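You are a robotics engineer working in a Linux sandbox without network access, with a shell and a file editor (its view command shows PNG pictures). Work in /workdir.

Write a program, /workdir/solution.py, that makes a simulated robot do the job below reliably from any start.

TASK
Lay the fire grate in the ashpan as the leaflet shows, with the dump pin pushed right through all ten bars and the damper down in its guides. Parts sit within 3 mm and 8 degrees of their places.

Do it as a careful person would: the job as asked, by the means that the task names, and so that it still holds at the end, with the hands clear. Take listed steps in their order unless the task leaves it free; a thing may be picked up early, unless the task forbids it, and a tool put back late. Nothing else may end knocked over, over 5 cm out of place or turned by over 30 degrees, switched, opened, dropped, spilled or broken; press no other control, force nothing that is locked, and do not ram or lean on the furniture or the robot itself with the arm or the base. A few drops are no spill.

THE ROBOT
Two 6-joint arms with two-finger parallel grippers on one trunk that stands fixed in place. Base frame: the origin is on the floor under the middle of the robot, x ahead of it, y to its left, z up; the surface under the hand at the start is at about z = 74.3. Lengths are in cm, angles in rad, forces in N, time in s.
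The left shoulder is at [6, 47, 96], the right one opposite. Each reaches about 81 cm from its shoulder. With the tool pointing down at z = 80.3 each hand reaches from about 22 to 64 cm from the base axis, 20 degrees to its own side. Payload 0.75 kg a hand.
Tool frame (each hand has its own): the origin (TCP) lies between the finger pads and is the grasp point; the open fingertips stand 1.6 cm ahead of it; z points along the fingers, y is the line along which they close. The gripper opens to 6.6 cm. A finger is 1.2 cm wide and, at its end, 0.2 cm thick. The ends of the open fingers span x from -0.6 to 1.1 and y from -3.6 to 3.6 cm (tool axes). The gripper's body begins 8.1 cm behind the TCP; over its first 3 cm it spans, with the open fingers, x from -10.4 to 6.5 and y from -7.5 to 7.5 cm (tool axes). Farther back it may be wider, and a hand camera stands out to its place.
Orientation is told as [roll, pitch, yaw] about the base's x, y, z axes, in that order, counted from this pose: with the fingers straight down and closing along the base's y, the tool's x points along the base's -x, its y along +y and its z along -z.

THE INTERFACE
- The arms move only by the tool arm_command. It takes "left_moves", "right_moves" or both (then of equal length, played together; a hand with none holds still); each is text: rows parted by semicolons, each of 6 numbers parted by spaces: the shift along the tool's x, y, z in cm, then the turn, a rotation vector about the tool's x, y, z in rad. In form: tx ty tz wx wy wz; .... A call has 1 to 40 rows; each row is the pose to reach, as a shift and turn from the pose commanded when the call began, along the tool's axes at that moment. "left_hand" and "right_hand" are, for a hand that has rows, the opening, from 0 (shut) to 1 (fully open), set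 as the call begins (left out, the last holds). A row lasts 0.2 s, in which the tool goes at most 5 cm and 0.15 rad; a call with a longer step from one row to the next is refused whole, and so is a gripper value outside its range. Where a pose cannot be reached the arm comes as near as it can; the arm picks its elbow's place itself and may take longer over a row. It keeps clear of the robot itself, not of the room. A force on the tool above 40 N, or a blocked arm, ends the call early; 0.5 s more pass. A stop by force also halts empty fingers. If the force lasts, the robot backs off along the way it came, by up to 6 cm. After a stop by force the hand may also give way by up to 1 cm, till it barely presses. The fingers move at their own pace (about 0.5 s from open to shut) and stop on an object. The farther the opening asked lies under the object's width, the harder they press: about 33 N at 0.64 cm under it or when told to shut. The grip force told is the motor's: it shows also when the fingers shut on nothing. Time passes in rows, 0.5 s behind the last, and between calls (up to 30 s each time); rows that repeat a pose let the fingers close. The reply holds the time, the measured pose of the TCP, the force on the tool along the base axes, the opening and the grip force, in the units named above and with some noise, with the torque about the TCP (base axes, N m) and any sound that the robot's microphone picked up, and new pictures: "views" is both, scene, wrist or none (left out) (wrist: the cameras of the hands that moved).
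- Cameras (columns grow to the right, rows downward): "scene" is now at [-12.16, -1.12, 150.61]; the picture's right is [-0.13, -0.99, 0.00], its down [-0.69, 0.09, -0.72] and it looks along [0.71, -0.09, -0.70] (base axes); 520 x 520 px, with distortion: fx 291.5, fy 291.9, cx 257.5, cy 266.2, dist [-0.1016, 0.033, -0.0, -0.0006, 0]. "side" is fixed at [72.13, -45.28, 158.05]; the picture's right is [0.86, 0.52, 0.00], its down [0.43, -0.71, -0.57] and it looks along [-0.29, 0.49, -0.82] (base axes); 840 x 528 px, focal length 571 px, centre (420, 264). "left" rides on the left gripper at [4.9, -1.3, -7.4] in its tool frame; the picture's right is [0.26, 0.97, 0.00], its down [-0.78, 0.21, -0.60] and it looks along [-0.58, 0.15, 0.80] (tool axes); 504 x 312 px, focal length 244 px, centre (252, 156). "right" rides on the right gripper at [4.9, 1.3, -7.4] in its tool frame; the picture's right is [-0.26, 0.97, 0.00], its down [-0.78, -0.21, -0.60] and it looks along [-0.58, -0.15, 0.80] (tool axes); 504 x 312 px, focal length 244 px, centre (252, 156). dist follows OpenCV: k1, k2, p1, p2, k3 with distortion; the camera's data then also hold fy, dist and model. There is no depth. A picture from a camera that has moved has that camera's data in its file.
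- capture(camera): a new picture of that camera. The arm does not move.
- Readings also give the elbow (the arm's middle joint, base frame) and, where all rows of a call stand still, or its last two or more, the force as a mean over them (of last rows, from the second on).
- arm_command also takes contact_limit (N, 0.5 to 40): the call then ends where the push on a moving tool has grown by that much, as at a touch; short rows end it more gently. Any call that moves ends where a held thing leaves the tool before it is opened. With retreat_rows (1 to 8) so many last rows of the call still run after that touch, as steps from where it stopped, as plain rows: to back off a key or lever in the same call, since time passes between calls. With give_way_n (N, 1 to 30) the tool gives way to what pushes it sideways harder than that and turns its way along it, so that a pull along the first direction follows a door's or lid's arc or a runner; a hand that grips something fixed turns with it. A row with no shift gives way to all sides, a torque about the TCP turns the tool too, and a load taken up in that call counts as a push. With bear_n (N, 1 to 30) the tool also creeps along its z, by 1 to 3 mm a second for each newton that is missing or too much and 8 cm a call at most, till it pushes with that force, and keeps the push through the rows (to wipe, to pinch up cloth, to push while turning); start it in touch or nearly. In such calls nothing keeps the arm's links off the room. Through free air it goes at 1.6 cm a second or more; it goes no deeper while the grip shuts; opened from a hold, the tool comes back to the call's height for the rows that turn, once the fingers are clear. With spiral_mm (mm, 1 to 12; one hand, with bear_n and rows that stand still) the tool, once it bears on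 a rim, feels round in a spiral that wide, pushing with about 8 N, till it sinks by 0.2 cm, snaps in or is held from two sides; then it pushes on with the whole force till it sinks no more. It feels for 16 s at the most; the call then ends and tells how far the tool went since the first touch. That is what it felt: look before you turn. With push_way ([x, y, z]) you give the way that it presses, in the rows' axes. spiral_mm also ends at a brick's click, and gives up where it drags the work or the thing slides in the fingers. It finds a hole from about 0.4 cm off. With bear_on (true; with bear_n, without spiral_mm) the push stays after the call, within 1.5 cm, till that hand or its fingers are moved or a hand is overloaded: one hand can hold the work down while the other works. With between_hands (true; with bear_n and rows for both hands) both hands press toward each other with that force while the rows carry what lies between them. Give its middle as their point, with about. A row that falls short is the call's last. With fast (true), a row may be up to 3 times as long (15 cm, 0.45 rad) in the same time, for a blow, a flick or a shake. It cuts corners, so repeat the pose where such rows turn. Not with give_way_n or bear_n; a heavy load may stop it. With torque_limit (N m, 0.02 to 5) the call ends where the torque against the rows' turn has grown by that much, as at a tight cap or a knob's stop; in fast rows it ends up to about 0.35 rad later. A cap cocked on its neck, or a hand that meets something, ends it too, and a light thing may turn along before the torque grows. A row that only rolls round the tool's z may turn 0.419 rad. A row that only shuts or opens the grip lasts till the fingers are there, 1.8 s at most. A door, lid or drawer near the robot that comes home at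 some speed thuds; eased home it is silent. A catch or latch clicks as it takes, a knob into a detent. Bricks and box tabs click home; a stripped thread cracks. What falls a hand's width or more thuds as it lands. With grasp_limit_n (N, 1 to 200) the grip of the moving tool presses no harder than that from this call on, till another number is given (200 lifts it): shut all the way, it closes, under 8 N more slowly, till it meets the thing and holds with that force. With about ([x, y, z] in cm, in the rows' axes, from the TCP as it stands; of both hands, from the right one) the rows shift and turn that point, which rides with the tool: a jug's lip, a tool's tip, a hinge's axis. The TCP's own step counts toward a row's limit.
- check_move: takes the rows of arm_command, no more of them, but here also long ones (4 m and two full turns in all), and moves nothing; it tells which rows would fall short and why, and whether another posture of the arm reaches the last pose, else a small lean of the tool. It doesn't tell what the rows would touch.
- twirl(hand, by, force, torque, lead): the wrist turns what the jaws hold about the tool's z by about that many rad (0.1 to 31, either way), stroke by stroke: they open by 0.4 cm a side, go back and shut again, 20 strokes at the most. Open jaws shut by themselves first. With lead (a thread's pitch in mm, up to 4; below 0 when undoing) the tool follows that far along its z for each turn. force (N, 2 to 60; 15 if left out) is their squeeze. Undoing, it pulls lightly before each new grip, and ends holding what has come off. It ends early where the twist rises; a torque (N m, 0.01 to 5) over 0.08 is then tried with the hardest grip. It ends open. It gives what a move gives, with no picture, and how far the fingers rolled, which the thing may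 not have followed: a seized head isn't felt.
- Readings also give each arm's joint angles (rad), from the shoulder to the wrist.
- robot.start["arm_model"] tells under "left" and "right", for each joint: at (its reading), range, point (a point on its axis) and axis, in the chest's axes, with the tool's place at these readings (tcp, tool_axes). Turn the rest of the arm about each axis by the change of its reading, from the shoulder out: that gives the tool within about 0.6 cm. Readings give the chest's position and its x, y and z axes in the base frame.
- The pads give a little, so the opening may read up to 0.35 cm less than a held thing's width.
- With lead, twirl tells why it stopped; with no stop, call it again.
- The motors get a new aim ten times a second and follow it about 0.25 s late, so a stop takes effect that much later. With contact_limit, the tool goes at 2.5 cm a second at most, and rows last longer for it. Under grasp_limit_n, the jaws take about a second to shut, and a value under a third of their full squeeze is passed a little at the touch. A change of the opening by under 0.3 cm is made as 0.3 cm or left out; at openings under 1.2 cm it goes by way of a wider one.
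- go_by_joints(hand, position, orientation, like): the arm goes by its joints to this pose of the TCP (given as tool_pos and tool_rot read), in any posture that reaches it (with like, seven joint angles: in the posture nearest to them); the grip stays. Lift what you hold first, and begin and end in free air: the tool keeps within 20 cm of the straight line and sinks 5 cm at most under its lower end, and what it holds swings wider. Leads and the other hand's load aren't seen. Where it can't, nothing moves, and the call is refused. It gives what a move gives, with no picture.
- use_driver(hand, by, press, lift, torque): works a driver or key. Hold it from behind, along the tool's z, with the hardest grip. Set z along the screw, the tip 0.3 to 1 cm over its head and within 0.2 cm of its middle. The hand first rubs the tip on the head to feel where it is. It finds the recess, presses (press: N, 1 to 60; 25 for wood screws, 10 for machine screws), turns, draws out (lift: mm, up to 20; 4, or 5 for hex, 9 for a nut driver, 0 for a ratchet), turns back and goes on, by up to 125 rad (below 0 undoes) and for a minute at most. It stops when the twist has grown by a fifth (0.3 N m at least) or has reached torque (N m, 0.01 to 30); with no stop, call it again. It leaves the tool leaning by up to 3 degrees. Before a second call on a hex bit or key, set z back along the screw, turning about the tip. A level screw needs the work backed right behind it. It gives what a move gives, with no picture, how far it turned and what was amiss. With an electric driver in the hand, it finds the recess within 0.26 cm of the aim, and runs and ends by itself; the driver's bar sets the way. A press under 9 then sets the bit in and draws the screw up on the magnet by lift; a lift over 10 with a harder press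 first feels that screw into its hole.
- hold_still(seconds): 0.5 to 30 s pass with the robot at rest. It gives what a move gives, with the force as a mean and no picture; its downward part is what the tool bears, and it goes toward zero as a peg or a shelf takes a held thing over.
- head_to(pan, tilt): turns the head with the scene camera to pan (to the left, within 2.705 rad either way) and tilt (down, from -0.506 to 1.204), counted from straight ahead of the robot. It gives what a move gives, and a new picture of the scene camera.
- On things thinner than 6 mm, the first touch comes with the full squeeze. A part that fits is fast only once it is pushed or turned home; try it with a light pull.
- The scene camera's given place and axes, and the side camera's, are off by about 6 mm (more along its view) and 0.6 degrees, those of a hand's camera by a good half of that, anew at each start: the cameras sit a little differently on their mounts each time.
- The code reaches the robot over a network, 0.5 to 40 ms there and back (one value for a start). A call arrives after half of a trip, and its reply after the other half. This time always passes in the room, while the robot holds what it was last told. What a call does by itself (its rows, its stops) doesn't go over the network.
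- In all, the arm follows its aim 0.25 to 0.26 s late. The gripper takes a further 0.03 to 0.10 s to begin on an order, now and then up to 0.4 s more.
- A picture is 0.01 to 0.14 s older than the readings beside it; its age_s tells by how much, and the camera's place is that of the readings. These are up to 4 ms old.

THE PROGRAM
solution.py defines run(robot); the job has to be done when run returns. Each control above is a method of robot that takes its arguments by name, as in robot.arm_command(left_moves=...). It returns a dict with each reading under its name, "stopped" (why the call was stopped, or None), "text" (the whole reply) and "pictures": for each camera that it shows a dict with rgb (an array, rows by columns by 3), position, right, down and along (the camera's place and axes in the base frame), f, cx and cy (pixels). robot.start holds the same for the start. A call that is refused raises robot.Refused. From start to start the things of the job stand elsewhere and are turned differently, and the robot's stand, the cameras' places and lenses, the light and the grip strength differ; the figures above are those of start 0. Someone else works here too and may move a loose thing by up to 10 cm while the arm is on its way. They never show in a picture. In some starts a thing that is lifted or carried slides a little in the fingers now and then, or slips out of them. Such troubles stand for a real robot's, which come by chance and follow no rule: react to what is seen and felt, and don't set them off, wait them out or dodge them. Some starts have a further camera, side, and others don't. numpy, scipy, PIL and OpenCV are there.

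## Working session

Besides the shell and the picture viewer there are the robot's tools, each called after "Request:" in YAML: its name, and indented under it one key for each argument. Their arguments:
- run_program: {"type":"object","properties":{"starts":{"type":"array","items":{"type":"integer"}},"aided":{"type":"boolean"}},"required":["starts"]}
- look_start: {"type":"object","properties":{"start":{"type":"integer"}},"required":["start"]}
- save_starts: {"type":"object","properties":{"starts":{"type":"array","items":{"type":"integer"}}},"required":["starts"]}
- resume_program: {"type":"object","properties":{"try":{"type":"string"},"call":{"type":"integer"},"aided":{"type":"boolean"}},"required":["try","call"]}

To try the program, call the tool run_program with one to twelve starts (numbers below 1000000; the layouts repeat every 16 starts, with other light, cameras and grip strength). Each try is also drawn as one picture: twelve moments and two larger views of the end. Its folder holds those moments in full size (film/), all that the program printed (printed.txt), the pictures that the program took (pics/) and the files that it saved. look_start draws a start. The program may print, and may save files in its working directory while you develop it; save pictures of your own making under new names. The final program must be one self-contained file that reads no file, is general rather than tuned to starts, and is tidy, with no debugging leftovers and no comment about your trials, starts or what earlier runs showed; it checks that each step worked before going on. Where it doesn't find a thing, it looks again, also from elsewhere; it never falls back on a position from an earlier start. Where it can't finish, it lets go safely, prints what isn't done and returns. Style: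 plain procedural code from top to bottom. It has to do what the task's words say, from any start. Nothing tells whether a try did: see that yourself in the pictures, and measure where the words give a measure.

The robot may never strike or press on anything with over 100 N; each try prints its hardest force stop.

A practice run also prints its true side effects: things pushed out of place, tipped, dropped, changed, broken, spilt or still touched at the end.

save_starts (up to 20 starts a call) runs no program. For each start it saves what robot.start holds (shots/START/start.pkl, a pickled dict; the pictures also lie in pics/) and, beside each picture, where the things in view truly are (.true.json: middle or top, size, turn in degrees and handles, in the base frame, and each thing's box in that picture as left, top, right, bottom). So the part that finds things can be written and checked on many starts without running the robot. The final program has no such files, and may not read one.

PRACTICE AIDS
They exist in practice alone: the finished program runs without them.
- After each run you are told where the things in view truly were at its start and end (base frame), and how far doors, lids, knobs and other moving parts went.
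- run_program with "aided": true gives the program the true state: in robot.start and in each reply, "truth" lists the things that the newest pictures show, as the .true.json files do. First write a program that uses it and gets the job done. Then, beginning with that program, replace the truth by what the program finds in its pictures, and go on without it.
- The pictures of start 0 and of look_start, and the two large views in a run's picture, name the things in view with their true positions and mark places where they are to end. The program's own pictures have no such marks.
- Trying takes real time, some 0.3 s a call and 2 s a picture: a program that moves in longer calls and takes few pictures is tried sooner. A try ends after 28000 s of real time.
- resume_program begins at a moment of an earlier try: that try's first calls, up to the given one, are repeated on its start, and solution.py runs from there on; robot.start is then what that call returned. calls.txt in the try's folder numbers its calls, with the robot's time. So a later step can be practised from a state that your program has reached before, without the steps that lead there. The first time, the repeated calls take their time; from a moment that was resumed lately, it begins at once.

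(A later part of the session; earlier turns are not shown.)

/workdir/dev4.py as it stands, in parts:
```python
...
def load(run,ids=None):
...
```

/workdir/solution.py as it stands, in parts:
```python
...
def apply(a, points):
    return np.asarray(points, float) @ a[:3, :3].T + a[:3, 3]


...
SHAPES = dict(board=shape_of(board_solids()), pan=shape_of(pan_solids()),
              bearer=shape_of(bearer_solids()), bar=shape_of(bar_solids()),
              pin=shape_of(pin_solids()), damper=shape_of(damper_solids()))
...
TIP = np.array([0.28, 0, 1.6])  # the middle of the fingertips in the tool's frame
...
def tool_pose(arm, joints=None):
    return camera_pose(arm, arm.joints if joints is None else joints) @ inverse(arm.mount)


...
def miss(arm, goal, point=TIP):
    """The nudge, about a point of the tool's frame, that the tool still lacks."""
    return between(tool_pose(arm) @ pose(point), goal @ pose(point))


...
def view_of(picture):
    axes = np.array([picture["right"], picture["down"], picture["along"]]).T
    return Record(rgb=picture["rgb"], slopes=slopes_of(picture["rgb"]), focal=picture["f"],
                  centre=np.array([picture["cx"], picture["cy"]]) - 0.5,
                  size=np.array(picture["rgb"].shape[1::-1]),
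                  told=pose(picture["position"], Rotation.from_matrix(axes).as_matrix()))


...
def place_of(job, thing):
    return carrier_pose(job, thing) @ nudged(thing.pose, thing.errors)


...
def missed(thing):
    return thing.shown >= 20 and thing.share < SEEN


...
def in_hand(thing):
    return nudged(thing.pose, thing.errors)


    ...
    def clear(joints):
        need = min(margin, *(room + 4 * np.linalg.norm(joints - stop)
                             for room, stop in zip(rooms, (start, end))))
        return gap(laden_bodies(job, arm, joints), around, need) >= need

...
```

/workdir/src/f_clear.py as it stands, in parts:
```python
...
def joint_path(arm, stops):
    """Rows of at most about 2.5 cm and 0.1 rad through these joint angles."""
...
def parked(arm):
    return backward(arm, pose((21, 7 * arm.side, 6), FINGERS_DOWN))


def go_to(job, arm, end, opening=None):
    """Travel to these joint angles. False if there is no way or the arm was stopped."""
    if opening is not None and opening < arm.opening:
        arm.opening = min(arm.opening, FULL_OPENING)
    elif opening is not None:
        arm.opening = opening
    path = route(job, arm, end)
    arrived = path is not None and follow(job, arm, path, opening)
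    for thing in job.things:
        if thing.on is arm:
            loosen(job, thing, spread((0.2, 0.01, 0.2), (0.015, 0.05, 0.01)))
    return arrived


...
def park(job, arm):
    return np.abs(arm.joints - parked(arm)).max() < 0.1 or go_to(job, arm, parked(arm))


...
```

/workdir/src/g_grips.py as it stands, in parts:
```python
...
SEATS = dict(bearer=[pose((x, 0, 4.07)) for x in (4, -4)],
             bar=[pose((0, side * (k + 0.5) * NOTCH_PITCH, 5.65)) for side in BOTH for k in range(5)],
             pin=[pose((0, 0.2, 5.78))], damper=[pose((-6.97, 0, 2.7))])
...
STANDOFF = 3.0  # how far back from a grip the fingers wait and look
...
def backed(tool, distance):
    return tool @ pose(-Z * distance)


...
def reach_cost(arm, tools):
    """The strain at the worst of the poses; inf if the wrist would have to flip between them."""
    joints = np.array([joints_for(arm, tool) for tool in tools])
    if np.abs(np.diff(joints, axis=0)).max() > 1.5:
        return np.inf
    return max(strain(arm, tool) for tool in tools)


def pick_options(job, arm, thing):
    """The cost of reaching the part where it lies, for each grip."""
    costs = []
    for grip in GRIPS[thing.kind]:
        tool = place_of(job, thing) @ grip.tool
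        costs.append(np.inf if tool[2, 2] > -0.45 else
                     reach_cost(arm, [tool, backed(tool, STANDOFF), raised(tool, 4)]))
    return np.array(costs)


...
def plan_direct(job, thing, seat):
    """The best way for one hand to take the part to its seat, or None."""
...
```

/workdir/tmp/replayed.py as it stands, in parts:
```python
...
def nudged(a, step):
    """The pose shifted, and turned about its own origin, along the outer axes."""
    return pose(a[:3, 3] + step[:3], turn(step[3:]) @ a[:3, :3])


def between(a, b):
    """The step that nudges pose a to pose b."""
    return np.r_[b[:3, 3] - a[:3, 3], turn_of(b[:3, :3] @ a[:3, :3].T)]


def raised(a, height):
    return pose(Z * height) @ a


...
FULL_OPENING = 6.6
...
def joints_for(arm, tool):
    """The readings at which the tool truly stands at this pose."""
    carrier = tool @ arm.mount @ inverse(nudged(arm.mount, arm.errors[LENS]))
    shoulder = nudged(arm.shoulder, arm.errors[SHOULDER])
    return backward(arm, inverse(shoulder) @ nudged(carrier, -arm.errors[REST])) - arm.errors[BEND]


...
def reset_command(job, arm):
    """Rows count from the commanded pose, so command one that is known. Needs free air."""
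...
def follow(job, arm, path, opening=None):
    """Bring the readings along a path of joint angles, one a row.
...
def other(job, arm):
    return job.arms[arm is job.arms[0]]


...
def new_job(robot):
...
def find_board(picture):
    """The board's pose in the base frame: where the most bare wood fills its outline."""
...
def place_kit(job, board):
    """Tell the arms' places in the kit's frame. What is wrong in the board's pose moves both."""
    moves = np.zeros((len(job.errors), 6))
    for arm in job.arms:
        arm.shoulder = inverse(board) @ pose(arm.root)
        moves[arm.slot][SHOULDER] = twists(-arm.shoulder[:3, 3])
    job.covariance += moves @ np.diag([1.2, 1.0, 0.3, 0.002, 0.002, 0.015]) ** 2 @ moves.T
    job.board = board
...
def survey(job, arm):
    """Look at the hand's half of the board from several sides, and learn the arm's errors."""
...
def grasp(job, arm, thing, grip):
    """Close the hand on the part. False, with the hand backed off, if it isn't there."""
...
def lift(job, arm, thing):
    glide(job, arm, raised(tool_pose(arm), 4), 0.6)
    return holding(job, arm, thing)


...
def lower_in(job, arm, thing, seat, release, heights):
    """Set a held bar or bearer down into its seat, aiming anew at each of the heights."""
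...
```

```bash
cd /workdir && cat src/h_skills.py src/z_run.py devtail.py build.sh rp.py sv.py lib.py
```

```text
# ---------------------------------------------------------------- handling

UNKNOWN_ROOM = [(shape_of([box((-20, 20), (-32, 32), (-2, 6.5), "unknown")], 2.0), np.eye(4))]
AIM = dict(bearer=np.array([0.07, 0.15, 0.2, 0.02, 0.04, 0.01]),
           bar=np.array([0.15, 0.1, 0.2, 0.04, 0.025, 0.02]))
ON_THE_BOARD = spread((0.3, 0.3, 0.05), (0.01, 0.01, 0.03))


def survey(job, arm):
    """Look at the hand's half of the board from several sides, and learn the arm's errors."""
    side = arm.side
    views = [look_at(job, arm, target, wish, distance, UNKNOWN_ROOM, 3.0) for target, wish, distance in (
        ((-5, -14 * side, 1), (0.6, 0, -0.8), 30), ((-11, -10 * side, 1), (-0.1, 0.6 * side, -0.8), 24),
        ((0, -4 * side, 3), (0.2, 0.7 * side, -0.7), 24), ((7, -16 * side, 1), (0.7, 0, -0.7), 25),
        ((-3, -20 * side, 1), (0.4, 0.4 * side, -0.8), 23))]
    views = [view for view in views if view]
    if len(views) < 2 or not any(calibrate_mount(job, arm, views) > 0.85 for _ in range(3)):
        return []
    now, doubt = arm.joints, job.covariance.copy()
    for _ in range(2):
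        job.covariance = doubt.copy()
        for view in views:
            arm.joints = view.joints
            fade_rest(job, arm, np.ones(6))
            absorb(job, view)
    arm.joints = now
    return [view for view in views if view.taken]


def spot(job, arm, thing, doubt):
    """Look for a part near where it should be, once more with this much more doubt if need be."""
    view = look(job, arm)
    if missed(thing):
        loosen(job, thing, doubt)
        absorb(job, view)
    return sighted(thing)


def grasp(job, arm, thing, grip):
    """Close the hand on the part. False, with the hand backed off, if it isn't there."""
    def goal(back):
        return backed(place_of(job, thing) @ grip.tool, back)

    if not travel(job, arm, goal(STANDOFF), grip.opening):
        return False
    for back in (1.4, 0):
        if not spot(job, arm, thing, ON_THE_BOARD):
            glide(job, arm, backed(tool_pose(arm), 2))
            return False
        glide(job, arm, goal(back))
        settle(job, arm, goal(back) @ pose(TIP), pose(TIP),
               (0.12 + 0.1 * back, 0.12, 0.12 + 0.2 * back, 0.03, 0.05, 0.02))
    set_opening(job, arm, 0)
    ideal = inverse(grip.tool) @ pose(apply(grip.tool, TIP))
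    found = inverse(tool_pose(arm)) @ place_of(job, thing) @ pose(apply(grip.tool, TIP))
    if not grip.width - 0.45 < arm.opening < grip.width + 0.3:
        set_opening(job, arm, grip.opening)
        glide(job, arm, backed(tool_pose(arm), STANDOFF))
        return False
    held = nudged(ideal, between(ideal, found) * (1, 0, 1, 0, 1, 0)) @ pose(-apply(grip.tool, TIP))
    set_place(job, thing, tool_pose(arm) @ held, arm, spread((0.12, 0.04, 0.12), (0.04, 0.04, 0.02)))
    return True


def lift(job, arm, thing):
    glide(job, arm, raised(tool_pose(arm), 4), 0.6)
    return holding(job, arm, thing)


def holding(job, arm, thing):
    return spot(job, arm, thing, spread((0.6, 0.03, 0.6), (0.08, 0.25, 0.03)))


def steer(job, arm, thing, goal, tolerance, pace=0.5):
    """Bring the held part to the goal."""
    return (glide(job, arm, goal @ inverse(in_hand(thing)), pace)
            and settle(job, arm, goal, in_hand(thing), tolerance))


def let_go(job, arm, thing, seat):
    """Open the hand a little and back it off. The part is then expected in its seat."""
    set_opening(job, arm, max(arm.opening + 0.2 + RELEASE_SPARE, 1.3))
    set_place(job, thing, place_of(job, job.pan) @ seat, job.pan, spread(0.12, 0.02))
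    glide(job, arm, backed(tool_pose(arm), STANDOFF), 0.6)


def lower_in(job, arm, thing, seat, release, heights):
    """Set a held bar or bearer down into its seat, aiming anew at each of the heights."""
    def goal(height):
        return place_of(job, job.pan) @ seat @ pose(Z * height, release[:3, :3])

    if not travel(job, arm, goal(heights[0]) @ inverse(in_hand(thing))):
        return False
    for height in heights[1:]:
        if not holding(job, arm, thing):
            return False
        steer(job, arm, thing, goal(height), AIM[thing.kind])
    holding(job, arm, thing)
    steer(job, arm, thing, goal(release[2, 3]), AIM[thing.kind] * 1.5)
    holding(job, arm, thing)
    let_go(job, arm, thing, seat @ pose(axes=turn(Z * turn_of(release[:3, :3])[2])))
    return spot(job, arm, thing, spread(0.5, 0.1))
def run(robot):
    job = new_job(robot)
    place_kit(job, pose((46, 0, 75.5)))
    rng = np.random.default_rng(0)
    for arm in job.arms:
        reset_command(job, arm)
    for arm in job.arms:
        follow(job, arm, joint_path(arm, [arm.joints, parked(arm)]), FULL_OPENING)
    arm = job.arms[0]
    P = joints_for(arm, pose((4, -6, 16), turn(-0.45 * Y) @ FINGERS_DOWN))
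    follow(job, arm, joint_path(arm, [arm.joints, P]))
    out = []
    def go(tag, rows):
        send(job, arm, [P + np.array(r) * 1e-3 for r in rows]); out.append((tag, (arm.command - P) * 1e3, (arm.joints - P) * 1e3))
    d = np.array([15, -70, 40, 25, 25, 25.])
    for k in range(6):
        go("A0", [d / 2, d, d]); go("A", [d / 2, d / 4, 0 * d, 0 * d, 0 * d])
    for k in range(8):
        e = d + rng.normal(size=6) * 40
        go("B0", [e / 2, e, e]); go("B", [d, d, d / 2, d / 4, 0 * d, 0 * d, 0 * d])
    for k in range(6):
        go("C", [0 * d + [0, 0, 0, 0, 0.05 * (k % 2), 0]] * 3)
    for j in (4, 3, 5, 2):
        for v in [4, 8, 12, 16, 20, 24, 20, 16, 12, 8, 4, 0]:
            go("E%d" % j, [np.eye(6)[j] * v * (1.5 if j == 2 else 1)] * 3)
    for k in range(8):
        e = rng.normal(size=6) * 25
        go("D0", [e / 2, e, e]); go("D", [np.array([4, 0, 16, 9, 11, 9]) * s * a for a in (1.3, 1, 0.75, 0.5) for s in (1, -1)] + [0 * d] * 2)
    pickle.dump(out, open("out.pkl", "wb"))


# ---- development wrapper
import pickle, time, traceback
np.set_printoptions(precision=3, suppress=True, linewidth=220)
LOG = []
def _wrap(robot):
    def method(name):
        def call(**kw):
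            try:
                r = getattr(robot, name)(**kw)
            except robot.Refused as e:
                LOG.append(dict(name=name, kw=kw, refused=str(e))); raise
            small = dict(r); small['pictures'] = {c: dict(p, rgb=cv2.imencode('.png', p['rgb'])[1]) for c, p in r.get('pictures', {}).items()}
            LOG.append(dict(name=name, kw=kw, r=small))
            return r
        return call
    return Record(start=robot.start, Refused=robot.Refused, **{n: method(n) for n in ('arm_command', 'capture', 'head_to', 'go_by_joints', 'hold_still', 'check_move')})
_run = run
def run(robot):
    try:
        _run(_wrap(robot))
    except Exception:
        print(traceback.format_exc())
    pickle.dump(dict(start=robot.start, log=LOG), open('log.pkl', 'wb'))
#!/bin/sh
cd /workdir; cat src/*.py > solution.py
[ "$1" = final ] || cat devtail.py >> solution.py
python -c "import ast;ast.parse(open('solution.py').read())"
# dev: replay a try offline with the try's own program.   python rp.py RUN [first last] -> trace ; pictures via show()
import pickle,sys,os,time,numpy as np,cv2,inspect
np.set_printoptions(precision=3,suppress=True,linewidth=220)
class Refused(Exception): pass
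class Done(BaseException): pass
def overlay(view,scale=2,text=''):
    im=cv2.resize(view.rgb[...,::-1],None,fx=scale,fy=scale,interpolation=cv2.INTER_CUBIC)
    if hasattr(view,'marks') and scale!=1.999:
        for p,m in zip(view.marks.pixels,view.met):
            cv2.circle(im,tuple(int(round(v)) for v in ((p+0.5)*scale-0.5)*4),4,(0,255,0) if m else (0,0,255),-1,cv2.LINE_AA,2)
    im=np.ascontiguousarray(im[::-1,::-1]); cv2.putText(im,text,(5,16),0,0.5,(0,255,255),1)
    return im
def sheet(ims,path='tmp/m.png',cols=2):
    ims=list(ims)
    while len(ims)%cols: ims.append(ims[0]*0)
    cv2.imwrite(path,np.vstack([np.hstack(ims[i:i+cols]) for i in range(0,len(ims),cols)]))
def replay(run,first=0,last=10**9,current=False,hook=None,quiet=False):
    D=pickle.load(open(f'runs/{run}/log.pkl','rb')); L=D['log']
    if current:
        import glob; src=''.join(open(f).read() for f in sorted(glob.glob('src/*.py')))
    else: src=open(f'runs/{run}/solution.py').read().split('# ---- development wrapper')[0]
    open('tmp/replayed.py','w').write(src)
    G={}; exec(compile(src,'tmp/replayed.py','exec'),G); S=G['Record'](n=0,job=None,views={},L=L,G=G,truth={},start=D['start'])
    def stack():
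        f=inspect.currentframe(); out=[]
        while f:
            if f.f_code.co_filename=='tmp/replayed.py' and f.f_code.co_name not in('run','send','snap','look','follow','<listcomp>','<genexpr>'): out.append(f.f_code.co_name)
            f=f.f_back
        return '/'.join(out[::-1][-3:])
    def method(name):
        def call(**kw):
            if S.n>=len(L) or S.n>last: raise Done()
            e=L[S.n]; S.n+=1
            if e['name']!=name: print('DIVERGED',S.n-1,e['name'],name); raise Done()
            if 'refused' in e: print(S.n-1,'refused',e['refused']); raise Refused(e['refused'])
            r=dict(e['r']); r['pictures']={c:dict(p,rgb=cv2.imdecode(p['rgb'],1)) for c,p in r['pictures'].items()}
            if r.get('truth'): S.truth=r['truth']
            return r
        return call
    def on(): return not quiet and S.n-1>=first
    nj=G['new_job']
    def new_job(robot): S.job=nj(robot); return S.job
    G['new_job']=new_job
    fo=G['follow']
    def follow(job,arm,path,*a,**k):
        ok=fo(job,arm,path,*a,**k)
        if on():
            t=G['tool_pose'](arm); r=L[S.n-1]['r']
            print(S.n-1,arm.name[0],stack(),len(path),'tip',G['apply'](t,G['TIP']).round(2),'miss',G['miss'](arm,G['tool_pose'](arm,path[-1]))[:3].round(2),((path[-1]-arm.joints)*1e3).round().astype(int),'o',arm.opening,'' if ok else ('STOP',r['stopped'],[v for k,v in r.items() if 'reach' in k]),r.get('sound',''))
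        return ok
    G['follow']=follow
    so=G['set_opening']
    def set_opening(job,arm,o,*a,**k):
        ok=so(job,arm,o,*a,**k); r=L[S.n-1]['r']
        if on(): print(S.n-1,arm.name[0],stack(),'open',round(o,2),'->',arm.opening,'force',r[arm.name+'_finger_force'],r['stopped'] or '',r.get('sound',''))
        return ok
    G['set_opening']=set_opening
    sn=G['snap']
    def snap(job,arm,*a):
        v=sn(job,arm,*a); v.n=S.n-1; return v
    G['snap']=snap
    ab=G['absorb']
    def absorb(job,view,*a,**k):
        b=G['tool_pose'](view.arm); P=[G['place_of'](job,t) for t in job.things]; H={t.name:G['in_hand'](t) for t in job.things if t.on in job.arms}
        res=ab(job,view,*a,**k)
        if S.n-1>=first:
            S.views[view.n]=G['Record'](**{k:v for k,v in vars(view).items() if k!='slopes'})
        if on():
            s=' '.join('%s%s:%d/%d'%('!' if G['missed'](t) else '',t.name.split()[1],t.share*100,t.shown) for t in job.things if t.shown>=20)
            print(S.n-1,view.arm.name[0],stack(),'LOOK',view.n,'' if view.taken else 'NOT TAKEN',G['miss'](view.arm,b)[:3].round(2)*-1,s)
            for t in job.things:
                p=G['place_of'](job,t)
                if t.name in H: print('      held',t.name,'at',G['between'](np.eye(4),p),'change',G['between'](H[t.name],G['in_hand'](t)),tru(t,p))
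                elif not t.lost and np.linalg.norm(G['between'](P[job.things.index(t)],p)*(1,1,1,6,6,6))>0.08 and t.shown>=20: print('      moved',t.name,'to',G['between'](np.eye(4),p),tru(t,p))
        if hook: hook(S,view)
        return res
    def tru(t,p):
        from_name={'bar':'fire bar','bearer':'notched bearer','pin':'dump pin','damper':'damper','pan':'ashpan'}[t.kind]
        B=[x for x in D['start'].get('truth',[]) if x['name']=='grate kit board']
        if not B or not S.truth: return ''
        K=np.r_[B[0]['centre'][:2],75.5]; c=G['apply'](p,t.shape.middle if t.kind=='pan' else np.zeros(3))
        C=[np.array(x['centre'])-K-c for x in S.truth if x['name']==from_name]
        return 'truth-est %s'%min(C,key=np.linalg.norm).round(2) if C else ''
    G['absorb']=absorb
    robot=G['Record'](start=D['start'],Refused=Refused,**{n:method(n) for n in('arm_command','capture','head_to','go_by_joints','hold_still','check_move')})
    try: G['run'](robot)
    except Done: pass
    return S
if __name__=='__main__':
    a=sys.argv; S=replay(a[1],int(a[2]) if len(a)>2 else 0,int(a[3]) if len(a)>3 else 10**9)
    pickle.dump({n:S.G['Record'](**{k:v for k,v in vars(v).items() if k in('rgb','marks','met')}) for n,v in S.views.items()},open('tmp/views_rp.pkl','wb'))
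# dev: sv.py scale cols ids... : overlays of the last replay
from rp import *
V=pickle.load(open('tmp/views_rp.pkl','rb')); sheet([overlay(V[int(i)],float(sys.argv[1]),i) for i in sys.argv[3:]],cols=int(sys.argv[2]))
# dev: load the sources as one namespace
import glob,pickle,sys,time
_src=''.join(open(f).read() for f in sorted(glob.glob('/workdir/src/*.py')))
open('/workdir/tmp/all.py','w').write(_src)
exec(compile(_src,'/workdir/tmp/all.py','exec'))
np.set_printoptions(precision=3,suppress=True,linewidth=200)
BOARD={0:(46,0),1:(46,0),2:(46,-5),3:(51,-5),4:(56,5),5:(46,0),6:(46,-5),7:(46,5),8:(46,-5),9:(46,0),10:(46,-5),11:(51,-5),12:(46,5),13:(46,0),14:(46,0),15:(46,5)}
def overlay(view,scale=2):
    im=cv2.resize(view.rgb[...,::-1],None,fx=scale,fy=scale,interpolation=cv2.INTER_CUBIC)
    if hasattr(view,'marks'):
        for p,m in zip(view.marks.pixels,view.met):
            cv2.circle(im,tuple(int(round(v)) for v in ((p+0.5)*scale-0.5)*4),5,(0,255,0) if m else (0,0,255),-1,cv2.LINE_AA,2)
    return np.ascontiguousarray(im[::-1,::-1])
def sheet(ims,path,cols=2):
    ims=list(ims)
    while len(ims)%cols: ims.append(ims[0]*0)
    cv2.imwrite(path,np.vstack([np.hstack(ims[i:i+cols]) for i in range(0,len(ims),cols)]))
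```

View /workdir/start0/pics/000_scene.png

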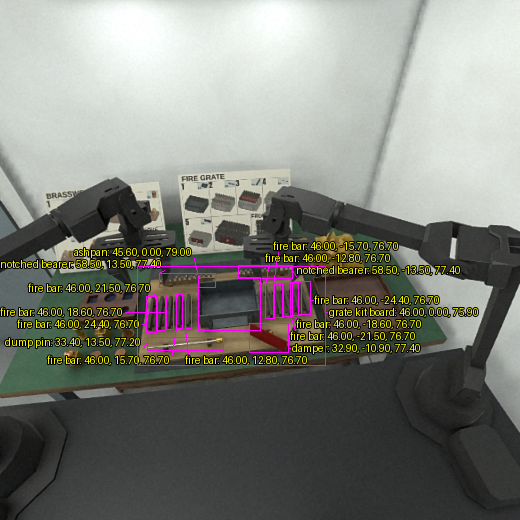

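View /workdir/start0/pics/000_side.png

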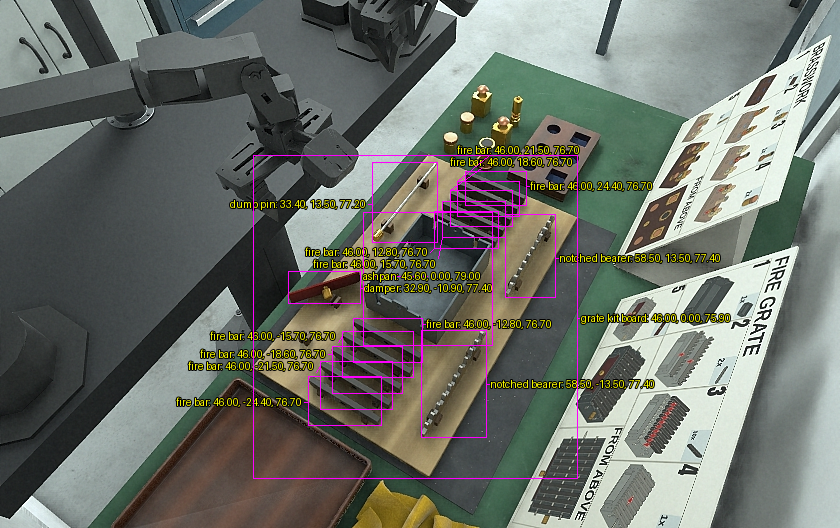

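```bash
cd /workdir && cat t3.py t2.py; ls runs; ls runs/008_*; ls shots/0 shots/0/pics; python - <<'E'
import json
d=json.load(open('shots/0/pics/000_scene.true.json'))
for t in (d if isinstance(d,list) else d.get('things',d)): print(t)
E
```

```text
from lib import *
def fake(s):
    r=pickle.load(open(f'shots/{s}/start.pkl','rb')); job=new_job(Record(start=r)); place_kit(job,pose((*BOARD[s%16],75.5))); return job
def desc(job,thing,p):
    if p is None: return 'NONE'
    t=place_of(job,thing)@p.grip.tool
    return f"{p.arm.name} cost {p.cost:.2f} w {p.grip.width:.2f} tip {apply(p.grip.tool,TIP)} z {t[:3,2]} x {t[:3,0]} rel {p.release[2,3]:.2f} {turn_of(p.release[:3,:3])}"
if __name__=='__main__':
  for s in map(int,sys.argv[1:]):
    job=fake(s); print('start',s,BOARD[s%16])
    for kind in ('bearer','bar','pin','damper'):
        T=[t for t in job.things if t.kind==kind]
        if kind=='bearer' and BOARD[s%16][1]>0: T=T[::-1]
        for t,seat in zip(T,SEATS[kind]):
            t0=time.time(); p=plan_direct(job,t,seat); print(t.name,seat[:2,3],desc(job,t,p),round(time.time()-t0,1))
            set_place(job,t,seat,job.pan,spread(.05,.005))
from lib import *
def survey(s,ids=(4,5,7,8,12,14,15,17,18,22),show=None,verbose=True):
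    L=pickle.load(open(f'runs/005_start{s}/log.pkl','rb'))
    job=new_job(Record(start=L[0]['r']))
    place_kit(job,find_board(L[3]['r']['pictures']['scene']))
    ims=[]; V=[]
    for arm in job.arms:
        views=[]
        for i in ids:
            if i>=len(L) or L[i].get('h')!=arm.name or not L[i]['r'].get('pictures'): continue
            v=view_of(L[i]['r']['pictures'][arm.name]); v.reply=L[i]['r']; v.opening=v.reply[arm.name+'_opening']; v.arm=arm; v.i=i; views.append(v)
        t=time.time(); m0=arm.mount; q=calibrate_mount(job,arm,views)
        if verbose: print(arm.name,'mount',between(m0,arm.mount),round(q,2),round(time.time()-t,2))
        for v in views:
            b=tool_pose(arm); take_readings(job,v.reply); fade_rest(job,arm,between(b,tool_pose(arm))); v.joints=arm.joints
            t=time.time(); b=tool_pose(arm); absorb(job,v)
            if verbose: print(v.i,v.taken,len(v.met),round(v.met.mean(),2),between(b,tool_pose(arm)),' '.join('%s%d'%('!' if missed(x) else '',x.share*100) if x.shown>=20 else '-' for x in job.things),round(time.time()-t,2))
            ims.append(overlay(v,1.5)); V.append(v)
    if show: sheet(ims,show,2)
    if verbose:
        for a in job.arms: print(a.errors[:18])
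    return job,V,L
if __name__=='__main__':
    for s in sys.argv[1:]:
        print('start',s); job,V,L=survey(int(s),show='tmp/m.png')
        print(np.array([t.errors for t in job.things]))
003_start13
004_start13
005_start0
005_start1
005_start11
005_start14
005_start2
005_start29
005_start3
005_start4
005_start6
005_start7
005_start8
005_start9
006_start13
007_start10
007_start13
007_start5
008_start13
009_start13
010_start13
calls.txt
film
film.png
log.pkl
pics
printed.txt
solution.py
shots/0:
pics
start.pkl

shots/0/pics:
000_left.json
000_left.png
000_left.true.json
000_right.json
000_right.png
000_right.true.json
000_scene.json
000_scene.png
000_scene.true.json
000_side.json
000_side.png
000_side.true.json
{'name': 'notched bearer', 'centre': [58.5, 13.5, 77.4], 'size': [19.0, 0.6, 3.8], 'yaw': -90.0, 'tilt': 0, 'foot_top_z': [75.5, 79.3], 'box': [159, 273, 215, 287]}
{'name': 'notched bearer', 'centre': [58.5, -13.5, 77.4], 'size': [19.0, 0.6, 3.8], 'yaw': -90.0, 'tilt': 0, 'foot_top_z': [75.5, 79.3], 'box': [238, 265, 292, 278]}
{'name': 'fire bar', 'centre': [46.0, 12.8, 76.7], 'size': [0.9, 12.4, 2.4], 'yaw': -90.0, 'tilt': 0, 'foot_top_z': [75.5, 77.9], 'box': [185, 293, 191, 328]}
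{'name': 'fire bar', 'centre': [46.0, 15.7, 76.7], 'size': [0.9, 12.4, 2.4], 'yaw': -90.0, 'tilt': 0, 'foot_top_z': [75.5, 77.9], 'box': [176, 294, 182, 328]}
{'name': 'fire bar', 'centre': [46.0, 18.6, 76.7], 'size': [0.9, 12.4, 2.4], 'yaw': -90.0, 'tilt': 0, 'foot_top_z': [75.5, 77.9], 'box': [166, 295, 173, 329]}
{'name': 'fire bar', 'centre': [46.0, 21.5, 76.7], 'size': [0.9, 12.4, 2.4], 'yaw': -90.0, 'tilt': 0, 'foot_top_z': [75.5, 77.9], 'box': [157, 295, 165, 330]}
{'name': 'fire bar', 'centre': [46.0, 24.4, 76.7], 'size': [0.9, 12.4, 2.4], 'yaw': -90.0, 'tilt': 0, 'foot_top_z': [75.5, 77.9], 'box': [146, 296, 156, 332]}
{'name': 'fire bar', 'centre': [46.0, -12.8, 76.7], 'size': [0.9, 12.4, 2.4], 'yaw': -90.0, 'tilt': 0, 'foot_top_z': [75.5, 77.9], 'box': [265, 285, 274, 318]}
{'name': 'fire bar', 'centre': [46.0, -15.7, 76.7], 'size': [0.9, 12.4, 2.4], 'yaw': -90.0, 'tilt': 0, 'foot_top_z': [75.5, 77.9], 'box': [273, 284, 283, 317]}
{'name': 'fire bar', 'centre': [46.0, -18.6, 76.7], 'size': [0.9, 12.4, 2.4], 'yaw': -90.0, 'tilt': 0, 'foot_top_z': [75.5, 77.9], 'box': [282, 283, 292, 316]}
{'name': 'fire bar', 'centre': [46.0, -21.5, 76.7], 'size': [0.9, 12.4, 2.4], 'yaw': -90.0, 'tilt': 0, 'foot_top_z': [75.5, 77.9], 'box': [290, 282, 301, 315]}
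{'name': 'fire bar', 'centre': [46.0, -24.4, 76.7], 'size': [0.9, 12.4, 2.4], 'yaw': -90.0, 'tilt': 0, 'foot_top_z': [75.5, 77.9], 'box': [298, 281, 310, 314]}
{'name': 'damper', 'centre': [32.9, -10.9, 77.4], 'size': [12.0, 2.4, 4.4], 'yaw': 52.0, 'tilt': 13, 'foot_top_z': [75.0, 79.8], 'box': [249, 323, 288, 352]}
{'name': 'dump pin', 'centre': [33.4, 13.5, 77.2], 'size': [1.6, 1.6, 21.8], 'yaw': 0.0, 'tilt': 90, 'foot_top_z': [76.3, 78.1], 'box': [147, 337, 223, 350]}
{'name': 'ashpan', 'centre': [45.6, 0.0, 79.0], 'size': [18.0, 14.2, 7.0], 'yaw': -90.0, 'tilt': 0, 'foot_top_z': [75.5, 82.5], 'box': [198, 277, 260, 330]}
{'name': 'grate kit board', 'centre': [46.0, 0.0, 75.9], 'size': [54.0, 32.0, 3.2], 'yaw': -90.0, 'tilt': 0, 'foot_top_z': [74.3, 77.5], 'box': [137, 266, 325, 365]}
```

```bash
cd /workdir && python - <<'E'
import re
s=open('src/f_clear.py').read()
s=s.replace("""    if opening is not None and opening < arm.opening:
        arm.opening = min(arm.opening, FULL_OPENING)
    elif opening is not None:
        arm.opening = opening
""","""    arm.opening = max(arm.opening, opening or 0)
""")
open('src/f_clear.py','w').write(s)
s=open('src/g_grips.py').read()
s=s.replace("""        costs.append(np.inf if tool[2, 2] > -0.45 else
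                     reach_cost(arm, [tool, backed(tool, STANDOFF), raised(tool, 4)]))""","""        costs.append(np.inf if tool[2, 2] > -0.45 else
                     reach_cost(arm, [tool, backed(tool, STANDOFF), raised(tool, 4)])
                     + 0.15 * abs(joints_for(arm, tool)[5]))""")
open('src/g_grips.py','w').write(s)
E
cat > src/z_run.py <<'E'
def run(robot):
    job = new_job(robot)
    place_kit(job, find_board(robot.head_to(pan=0, tilt=0.9)["pictures"]["scene"]))
    for arm in job.arms:
        reset_command(job, arm)
    for arm in job.arms:
        follow(job, arm, joint_path(arm, [arm.joints, parked(arm)]), FULL_OPENING)
    for arm in job.arms:
        print(arm.name, len(survey(job, arm)))
        park(job, arm)
    bearers = [t for t in job.things if t.kind == "bearer"]
    if job.board[1, 3] > 0:
        bearers.reverse()
    bars = [t for t in job.things if t.kind == "bar"]
    for thing, seat in [*zip(bearers, SEATS["bearer"]), *zip(bars, SEATS["bar"])]:
        plan = plan_direct(job, thing, seat)
        park(job, other(job, plan.arm))
        ok = (grasp(job, plan.arm, thing, plan.grip) and lift(job, plan.arm, thing)
              and lower_in(job, plan.arm, thing, seat, plan.release, dict(bearer=(5, 3.3), bar=(3, 1.6))[thing.kind]))
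        print(thing.name, ok, plan.cost, between(seat, nudged(thing.pose, thing.errors)))
        if not ok:
            break
    for arm in job.arms:
        park(job, arm)
E
./build.sh
```

```text
(no output)
```

Request:
run_program:
  starts: [10,13]
  aided: true

```text
start 10: the program ran to its end; ended at 498 s after 285 calls; force stops 1, the hardest at 40 N; side effects: grate bar4 is still touched; picture: runs/011_start10/film.png
truly, at the start (base frame, cm): notched bearer middle [58.5, 8.5, 77.4], turned -90.0 degrees; notched bearer middle [58.5, -18.5, 77.4], turned -90.0 degrees; fire bar middle [46.0, 7.8, 76.7], turned -90.0 degrees; fire bar middle [46.0, 10.7, 76.7], turned -90.0 degrees; fire bar middle [46.0, 13.6, 76.7], turned -90.0 degrees; fire bar middle [46.0, 16.5, 76.7], turned -90.0 degrees; fire bar middle [46.0, 19.4, 76.7], turned -90.0 degrees; fire bar middle [46.0, -17.8, 76.7], turned -90.0 degrees; fire bar middle [46.0, -20.7, 76.7], turned -90.0 degrees; fire bar middle [46.0, -23.6, 76.7], turned -90.0 degrees; fire bar middle [46.0, -26.5, 76.7], turned -90.0 degrees; fire bar middle [46.0, -29.4, 76.7], turned -90.0 degrees; damper middle [33.4, -20.0, 77.7], turned -90.0 degrees; dump pin middle [33.4, 8.5, 77.2], turned 0.0 degrees; ashpan middle [45.6, -5.0, 79.0], turned -90.0 degrees; grate kit board middle [46.0, -5.0, 75.9], turned -90.0 degrees
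truly, at the end (base frame, cm): notched bearer middle [42.1, -5.0, 79.6], turned -90.0 degrees; notched bearer middle [50.0, -5.0, 79.6], turned -90.0 degrees; fire bar middle [46.1, -4.2, 81.3], turned -89.0 degrees; fire bar middle [45.9, -2.5, 81.3], turned -89.0 degrees; fire bar middle [46.0, -0.8, 81.3], turned 90.0 degrees; fire bar middle [46.1, 0.8, 81.3], turned -89.0 degrees; fire bar middle [24.5, 40.2, 100.4], turned -92.0 degrees; fire bar middle [46.1, -5.9, 81.3], turned 90.0 degrees; fire bar middle [46.2, -7.5, 81.3], turned 90.0 degrees; fire bar middle [46.0, -9.1, 81.3], turned -90.0 degrees; fire bar middle [46.2, -10.8, 81.3], turned 91.0 degrees; fire bar middle [46.0, -12.5, 81.3], turned -89.0 degrees; damper middle [33.4, -20.0, 77.6], turned -90.0 degrees; dump pin middle [33.4, 8.5, 77.2], turned 0.0 degrees; engine lamp middle [32.3, 40.0, 77.3], turned -90.0 degrees; grease cup middle [32.5, 33.5, 75.8], turned -90.0 degrees
right 5
left 5
bearer 1 True 0.34087181874233713 [ 0.009  0.025 -0.011 -0.001 -0.006 -0.001]
bearer 2 True 0.9433670751768424 [-0.011  0.006  0.025  0.005 -0.002  0.005]
bar 3 True 1.8102120686034273 [-0.002  0.046 -0.    -0.001  0.027  3.136]
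bar 4 True 1.2406975672577056 [ 0.015  0.03  -0.008 -0.003  0.019  3.137]
bar 5 True 1.3187671976404691 [-0.013 -0.027  0.006  0.012  0.001 -0.008]
bar 6 True 1.7027748815770445 [ 0.005  0.084  0.004  0.001 -0.005 -3.141]
bar 7 True 2.095473846965615 [ 0.01  -0.008  0.01   0.002 -0.003 -0.   ]
bar 8 True 5.750858455003142 [ 0.009  0.012  0.02  -0.    -0.002  0.001]
bar 9 True 3.601276362440965 [-0.015  0.055  0.004 -0.002 -0.005  0.007]
bar 10 True 3.5770710156961467 [-0.035 -0.028  0.032 -0.007  0.015 -3.14 ]
bar 11 True 2.086988506265886 [ 0.001 -0.009  0.008 -0.012 -0.002  0.006]
bar 12 False 2.199489352857458 [ 2.234 -7.485 -3.609 -0.006  2.976  0.033]

start 13: the program ran to its end; ended at 206 s after 109 calls; force stops 1, the hardest at 40 N; side effects: none; picture: runs/011_start13/film.png
truly, at the start (base frame, cm): notched bearer middle [58.5, 13.5, 77.4], turned -90.0 degrees; notched bearer middle [58.5, -13.5, 77.4], turned -90.0 degrees; fire bar middle [46.0, 12.8, 76.7], turned -90.0 degrees; fire bar middle [46.0, 15.7, 76.7], turned -90.0 degrees; fire bar middle [46.0, 18.6, 76.7], turned -90.0 degrees; fire bar middle [46.0, 21.5, 76.7], turned -90.0 degrees; fire bar middle [46.0, 24.4, 76.7], turned -90.0 degrees; fire bar middle [46.0, -12.8, 76.7], turned -90.0 degrees; fire bar middle [46.0, -15.7, 76.7], turned -90.0 degrees; fire bar middle [46.0, -18.6, 76.7], turned -90.0 degrees; fire bar middle [46.0, -21.5, 76.7], turned -90.0 degrees; fire bar middle [46.0, -24.4, 76.7], turned -90.0 degrees; damper middle [33.4, -15.0, 77.7], turned -90.0 degrees; dump pin middle [33.4, 13.5, 77.2], turned 0.0 degrees; ashpan middle [45.6, 0.0, 79.0], turned -90.0 degrees; grate kit board middle [46.0, 0.0, 75.9], turned -90.0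 degrees
truly, at the end (base frame, cm): notched bearer middle [42.0, 0.1, 79.6], turned -90.0 degrees; notched bearer middle [50.0, 0.0, 79.6], turned -90.0 degrees; fire bar middle [46.0, 12.8, 76.7], turned -90.0 degrees; fire bar middle [46.0, 15.7, 76.7], turned -90.0 degrees; fire bar middle [46.0, 18.6, 76.7], turned -90.0 degrees; fire bar middle [46.0, 21.5, 76.7], turned -90.0 degrees; fire bar middle [46.0, 24.4, 76.7], turned -90.0 degrees; fire bar middle [46.0, -0.8, 81.3], turned -90.0 degrees; fire bar middle [45.9, -2.5, 81.3], turned 90.0 degrees; fire bar middle [46.0, -18.6, 76.7], turned -90.0 degrees; fire bar middle [46.0, -21.5, 76.7], turned -90.0 degrees; fire bar middle [46.0, -24.4, 76.7], turned -90.0 degrees; damper middle [33.4, -15.0, 77.6], turned -90.0 degrees; dump pin middle [33.4, 13.5, 77.2], turned 0.0 degrees; engine lamp middle [32.3, 45.0, 77.3], turned -90.0 degrees; grease cup middle [32.5, 38.5, 75.8], turned -90.0 degrees
right 5
left 5
bearer 1 True 0.933966628596843 [ 0.011 -0.015  0.013 -0.002 -0.007 -0.003]
bearer 2 True 0.506196362948349 [-0.033 -0.034  0.016 -0.002 -0.003 -0.002]
bar 3 True 2.008539424780915 [ 0.007  0.004  0.02  -0.    -0.002  0.006]
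bar 4 False 1.9744008016834638 [-0.     0.    -0.     0.    -0.     3.142]
```

```bash
cd /workdir && python rp.py 011_start10 258 2>&1 | cut -c1-220
```

```text
right 5
left 5
bearer 1 True 0.34087181874233863 [ 0.009  0.025 -0.011 -0.001 -0.006 -0.001]
bearer 2 True 0.9433670751767235 [-0.011  0.006  0.025  0.005 -0.002  0.005]
bar 3 True 1.8102120686037777 [-0.002  0.046 -0.    -0.001  0.027  3.136]
DIVERGED 111 arm_command capture
```

View /workdir/runs/011_start10/film.png

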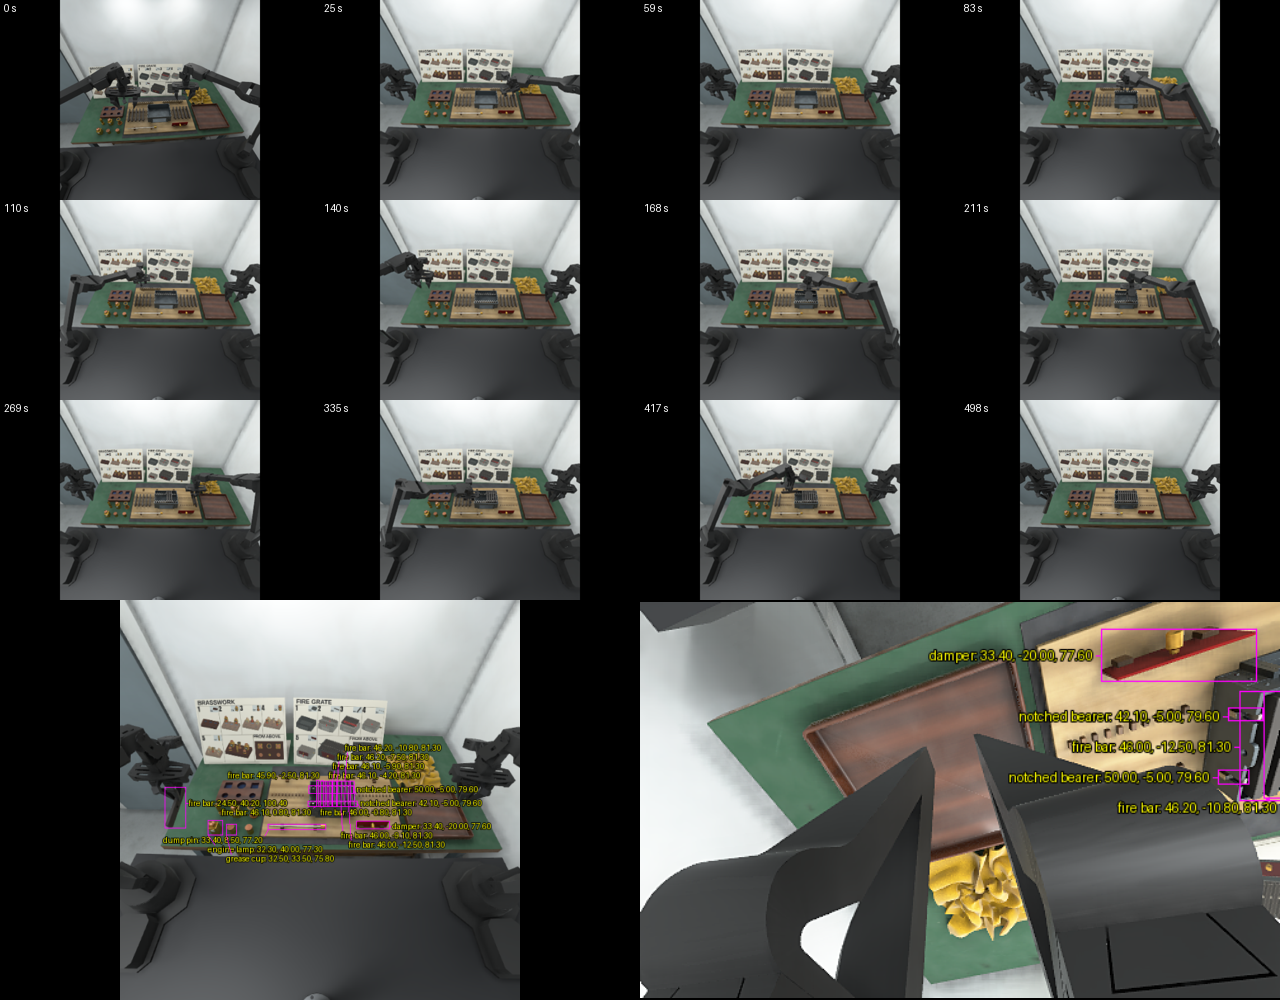

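```bash
cd /workdir && df -h . | tail -1 && du -sh runs && cat > devtail.py <<'E'


# ---- development wrapper
import pickle, time, traceback, inspect, base64, zlib
np.set_printoptions(precision=3, suppress=True, linewidth=220)
RESUME = None
_D = Record(log=[], trace=[], snaps={}, job=None, truth=[], kit=None, n=-1, views=[], t0=time.process_time(), last=None)
def _freeze(job):
    def ref(o): return None if o is None else o.name
    skip = ('errors', 'shape', 'on', 'holds')
    return dict(errors=job.errors.copy(), covariance=job.covariance.astype(np.float32),
                rest={k: v for k, v in vars(job).items() if k in ('board', 'clutter')},
                arms=[pickle.loads(pickle.dumps({k: v for k, v in vars(a).items() if k not in skip})) for a in job.arms],
                things=[dict(pickle.loads(pickle.dumps({k: v for k, v in vars(t).items() if k not in skip})), on=ref(t.on)) for t in job.things])
def _thaw(state, robot=None):
    job = Record(robot=robot, dice=np.random.default_rng(0), errors=state['errors'].copy(), covariance=state['covariance'].astype(float) + 1e-10 * np.eye(len(state['errors'])), **state['rest'])
    job.arms = [Record(**a) for a in pickle.loads(pickle.dumps(state['arms']))]; job.things = [Record(**t) for t in pickle.loads(pickle.dumps(state['things']))]
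    named = {o.name: o for o in job.arms + job.things}
    for o in job.arms + job.things: o.errors = job.errors[o.slot]
    for t in job.things: t.shape, t.on = SHAPES[t.kind], named.get(t.on)
    job.pan = job.things[0]
    return job
def _stack():
    f = inspect.currentframe(); out = []
    while f:
        n = f.f_code.co_name
        if f.f_globals is globals() and n[0] not in '_<' and n not in ('run', 'send', 'snap', 'look', 'follow', 'call'): out.append(n)
        f = f.f_back
    return '/'.join(out[::-1][-3:])
def _say(*a): _D.trace.append(' '.join(map(str, (_D.n,) + a)))
def _tru(t, p):
    if _D.kit is None or not _D.truth: return ''
    name = {'bar': 'fire bar', 'bearer': 'notched bearer', 'pin': 'dump pin', 'damper': 'damper', 'pan': 'ashpan'}[t.kind]
    c = apply(p, t.shape.middle if t.kind in ('pan', 'damper') else np.zeros(3))
    C = [np.array(x['centre']) - _D.kit - c for x in _D.truth if x['name'] == name]
    return 'truth-est %s' % min(C, key=np.linalg.norm).round(2) if C else ''
def _wrap(robot):
    def method(name):
        def call(**kw):
            _D.n += 1
            try:
                r = getattr(robot, name)(**kw)
            except robot.Refused as e:
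                _D.log.append(dict(name=name, kw=kw, refused=str(e))); _say('REFUSED', name, str(e)); raise
            small = dict(r); small['pictures'] = {c: dict(p, rgb=cv2.imencode('.png', p['rgb'])[1]) for c, p in r.get('pictures', {}).items()}
            _D.log.append(dict(name=name, kw=kw, r=small)); _D.last = r
            if r.get('truth'): _D.truth = r['truth']
            if r.get('stopped') or r.get('sound'): _say('EVENT', name, r.get('stopped'), r.get('sound'))
            return r
        return call
    B = [x for x in robot.start.get('truth', []) if x['name'] == 'grate kit board']
    if B: _D.kit = np.r_[B[0]['centre'][:2], 75.5]
    return Record(start=robot.start, Refused=robot.Refused, **{n: method(n) for n in ('arm_command', 'capture', 'head_to', 'go_by_joints', 'hold_still', 'check_move')})
def _patch():
    G = globals(); _nj, _fo, _so, _sn, _ab = new_job, follow, set_opening, snap, absorb
    def _new_job(robot): _D.job = _nj(robot); return _D.job
    def _follow(job, arm, path, *a, **k):
        ok = _fo(job, arm, path, *a, **k); r = _D.last
        _say(arm.name[0], _stack(), len(path), 'tip', apply(tool_pose(arm), TIP).round(2), 'miss', miss(arm, tool_pose(arm, path[-1]))[:3].round(2), ((path[-1] - arm.joints) * 1e3).round().astype(int), 'o', arm.opening, 't', r['t'], '' if ok else ('STOP', [v for k, v in r.items() if 'reach' in k]))
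        return ok
    def _set_opening(job, arm, o, *a, **k):
        ok = _so(job, arm, o, *a, **k)
        _say(arm.name[0], _stack(), 'open', round(o, 2), '->', arm.opening, 'force', _D.last[arm.name + '_finger_force'])
        return ok
    def _snap(job, arm, *a):
        v = _sn(job, arm, *a); v.n = _D.n; return v
    def _absorb(job, view, *a, **k):
        state = _freeze(job); b = tool_pose(view.arm); P = [place_of(job, t) for t in job.things]; H = {t.name: in_hand(t) for t in job.things if t.on in job.arms}
        res = _ab(job, view, *a, **k)
        _D.views.append(dict(n=view.n, at=_D.n, arm=view.arm.name, state=state, pixels=view.marks.pixels.astype(np.float32) if hasattr(view, 'marks') else None, met=getattr(view, 'met', None)))
        _say(view.arm.name[0], _stack(), 'LOOK', view.n, '#%d' % (len(_D.views) - 1), '' if view.taken else 'NOT TAKEN', miss(view.arm, b)[:3].round(2) * -1,
             ' '.join('%s%s:%d/%d' % ('!' if missed(t) else '', t.name.split()[1], t.share * 100, t.shown) for t in job.things if t.shown >= 20))
        for t, old in zip(job.things, P):
            p = place_of(job, t)
            if t.name in H: _say('      held', t.name, 'at', between(np.eye(4), p), 'change', between(H[t.name], in_hand(t)), _tru(t, p))
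            elif not t.lost and np.linalg.norm(between(old, p) * (1, 1, 1, 6, 6, 6)) > 0.08 and t.shown >= 20: _say('      moved', t.name, 'to', between(np.eye(4), p), _tru(t, p))
        return res
    G.update(new_job=_new_job, follow=_follow, set_opening=_set_opening, snap=_snap, absorb=_absorb)
def mark(job, *text):
    _D.snaps[_D.n] = _freeze(job); _say('MARK', *text, 'cpu', round(time.process_time() - _D.t0))
_run = run
def run(robot):
    _patch()
    try:
        if RESUME:
            _D.n, state, _D.kit = pickle.loads(zlib.decompress(base64.b64decode(RESUME))); _D.log = [None] * (_D.n + 1)
            kit = _D.kit; w = _wrap(robot); _D.kit = kit; _D.job = _thaw(state, w); _D.last = robot.start; resumed(_D.job)
        else:
            _run(_wrap(robot))
    except Exception:
        print(traceback.format_exc())
    if _D.job: mark(_D.job, 'end')
    open('trace.txt', 'w').write('\n'.join(_D.trace) + '\n')
    pickle.dump(dict(start=robot.start, log=_D.log, views=_D.views, snaps=_D.snaps, kit=_D.kit), open('log.pkl', 'wb'))
E
cat > resume.py <<'E'
# dev: resume.py RUN CALL file-with-def-resumed : builds solution.py that goes on from that mark
import sys,pickle,zlib,base64,os
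os.system('./build.sh')
D=pickle.load(open(f'runs/{sys.argv[1]}/log.pkl','rb')); n=int(sys.argv[2])
blob=base64.b64encode(zlib.compress(pickle.dumps((n,D['snaps'][n],D['kit'])))).decode()
s=open('solution.py').read().replace('RESUME = None','RESUME = "%s"'%blob)+'\n'+open(sys.argv[3]).read()
open('solution.py','w').write(s)
E
cat > sv.py <<'E'
# dev: sv.py RUN scale cols ids... : overlays of looks (#ids of the trace; cN = raw picture of call N)
import sys,pickle,cv2,numpy as np
D=pickle.load(open(f'runs/{sys.argv[1]}/log.pkl','rb')); scale=float(sys.argv[2]); cols=int(sys.argv[3]); ims=[]
for i in sys.argv[4:]:
    V=dict(n=int(i[1:]),pixels=None) if i[0]=='c' else D['views'][int(i)]
    p=list(D['log'][V['n']]['r']['pictures'].values())[0]
    im=cv2.resize(cv2.imdecode(p['rgb'],1)[...,::-1],None,fx=scale,fy=scale,interpolation=cv2.INTER_CUBIC)
    if V['pixels'] is not None:
        for q,m in zip(V['pixels'],V['met']): cv2.circle(im,tuple(int(round(v)) for v in ((q+0.5)*scale-0.5)*4),4,(0,255,0) if m else (0,0,255),-1,cv2.LINE_AA,2)
    im=np.ascontiguousarray(im[::-1,::-1]); cv2.putText(im,i,(5,16),0,0.5,(0,255,255),1); ims.append(im)
while len(ims)%cols: ims.append(ims[0]*0)
cv2.imwrite('tmp/m.png',np.vstack([np.hstack(ims[i:i+cols]) for i in range(0,len(ims),cols)]))
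E
cat >> lib.py <<'E'
_t=open('/workdir/devtail.py').read(); exec(_t[_t.index('def _freeze'):_t.index('def _stack')])
_C={}
def load(run):
    if run not in _C: _C.clear(); _C[run]=pickle.load(open(f'/workdir/runs/{run}/log.pkl','rb'))
    return _C[run]
def picture(run,n):
    p=list(load(run)['log'][n]['r']['pictures'].values())[0]; return dict(p,rgb=cv2.imdecode(p['rgb'],1))
def restore(run,i):
    V=load(run)['views'][i]; job=_thaw(V['state']); arm=[a for a in job.arms if a.name==V['arm']][0]
    view=view_of(picture(run,V['n'])); view.arm,view.joints,view.opening,view.taken=arm,arm.joints,arm.opening,False
    return job,view
def at_mark(run,n): return _thaw(load(run)['snaps'][n])
def scores(job): return ' '.join('%s%s:%d/%d'%('!' if missed(t) else '',t.name.split()[1],t.share*100,t.shown) for t in job.things if t.shown>=20)
E
tail -8 runs/011_start10/calls.txt | cut -c1-200; python - <<'E'
import pickle,cv2,numpy as np
ims=[]
for run in ('011_start10','011_start13'):
    L=pickle.load(open(f'/workdir/runs/{run}/log.pkl','rb'))['log']
    ids=[i for i,e in enumerate(L) if e['name']=='capture'][-3:]
    for i,e in enumerate(L):
        if e['r']['stopped']: print(run,i,e['r']['stopped'],e['name'])
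    print(ids)
    for i in ids:
        p=list(L[i]['r']['pictures'].values())[0]; ims.append(cv2.imdecode(p['rgb'],1)[::-1,::-1,::-1])
cv2.imwrite('/workdir/tmp/m.png',np.vstack([np.hstack(ims[:3]),np.hstack(ims[3:])]))
E
```

```text
/dev/vda        252G  2.3G   79G   3% /
539M	runs
278 476.4 s arm_command
279 478.7 s arm_command
280 478.7 s capture
281 483.9 s arm_command
282 488.1 s arm_command
283 488.1 s capture
284 493.8 s arm_command
285 497.6 s arm_command
011_start10 207 stopped in row 4 (left hand): the force on the tool passed its limit at 40 N (the readings are from after the stop); the commanded pose is now the measured one arm_command
[275, 279, 282]
011_start13 41 stopped in row 3 (right hand): the force on the tool passed its limit at 40 N (the readings are from after the stop); the commanded pose is now the measured one arm_command
[101, 103, 106]
```

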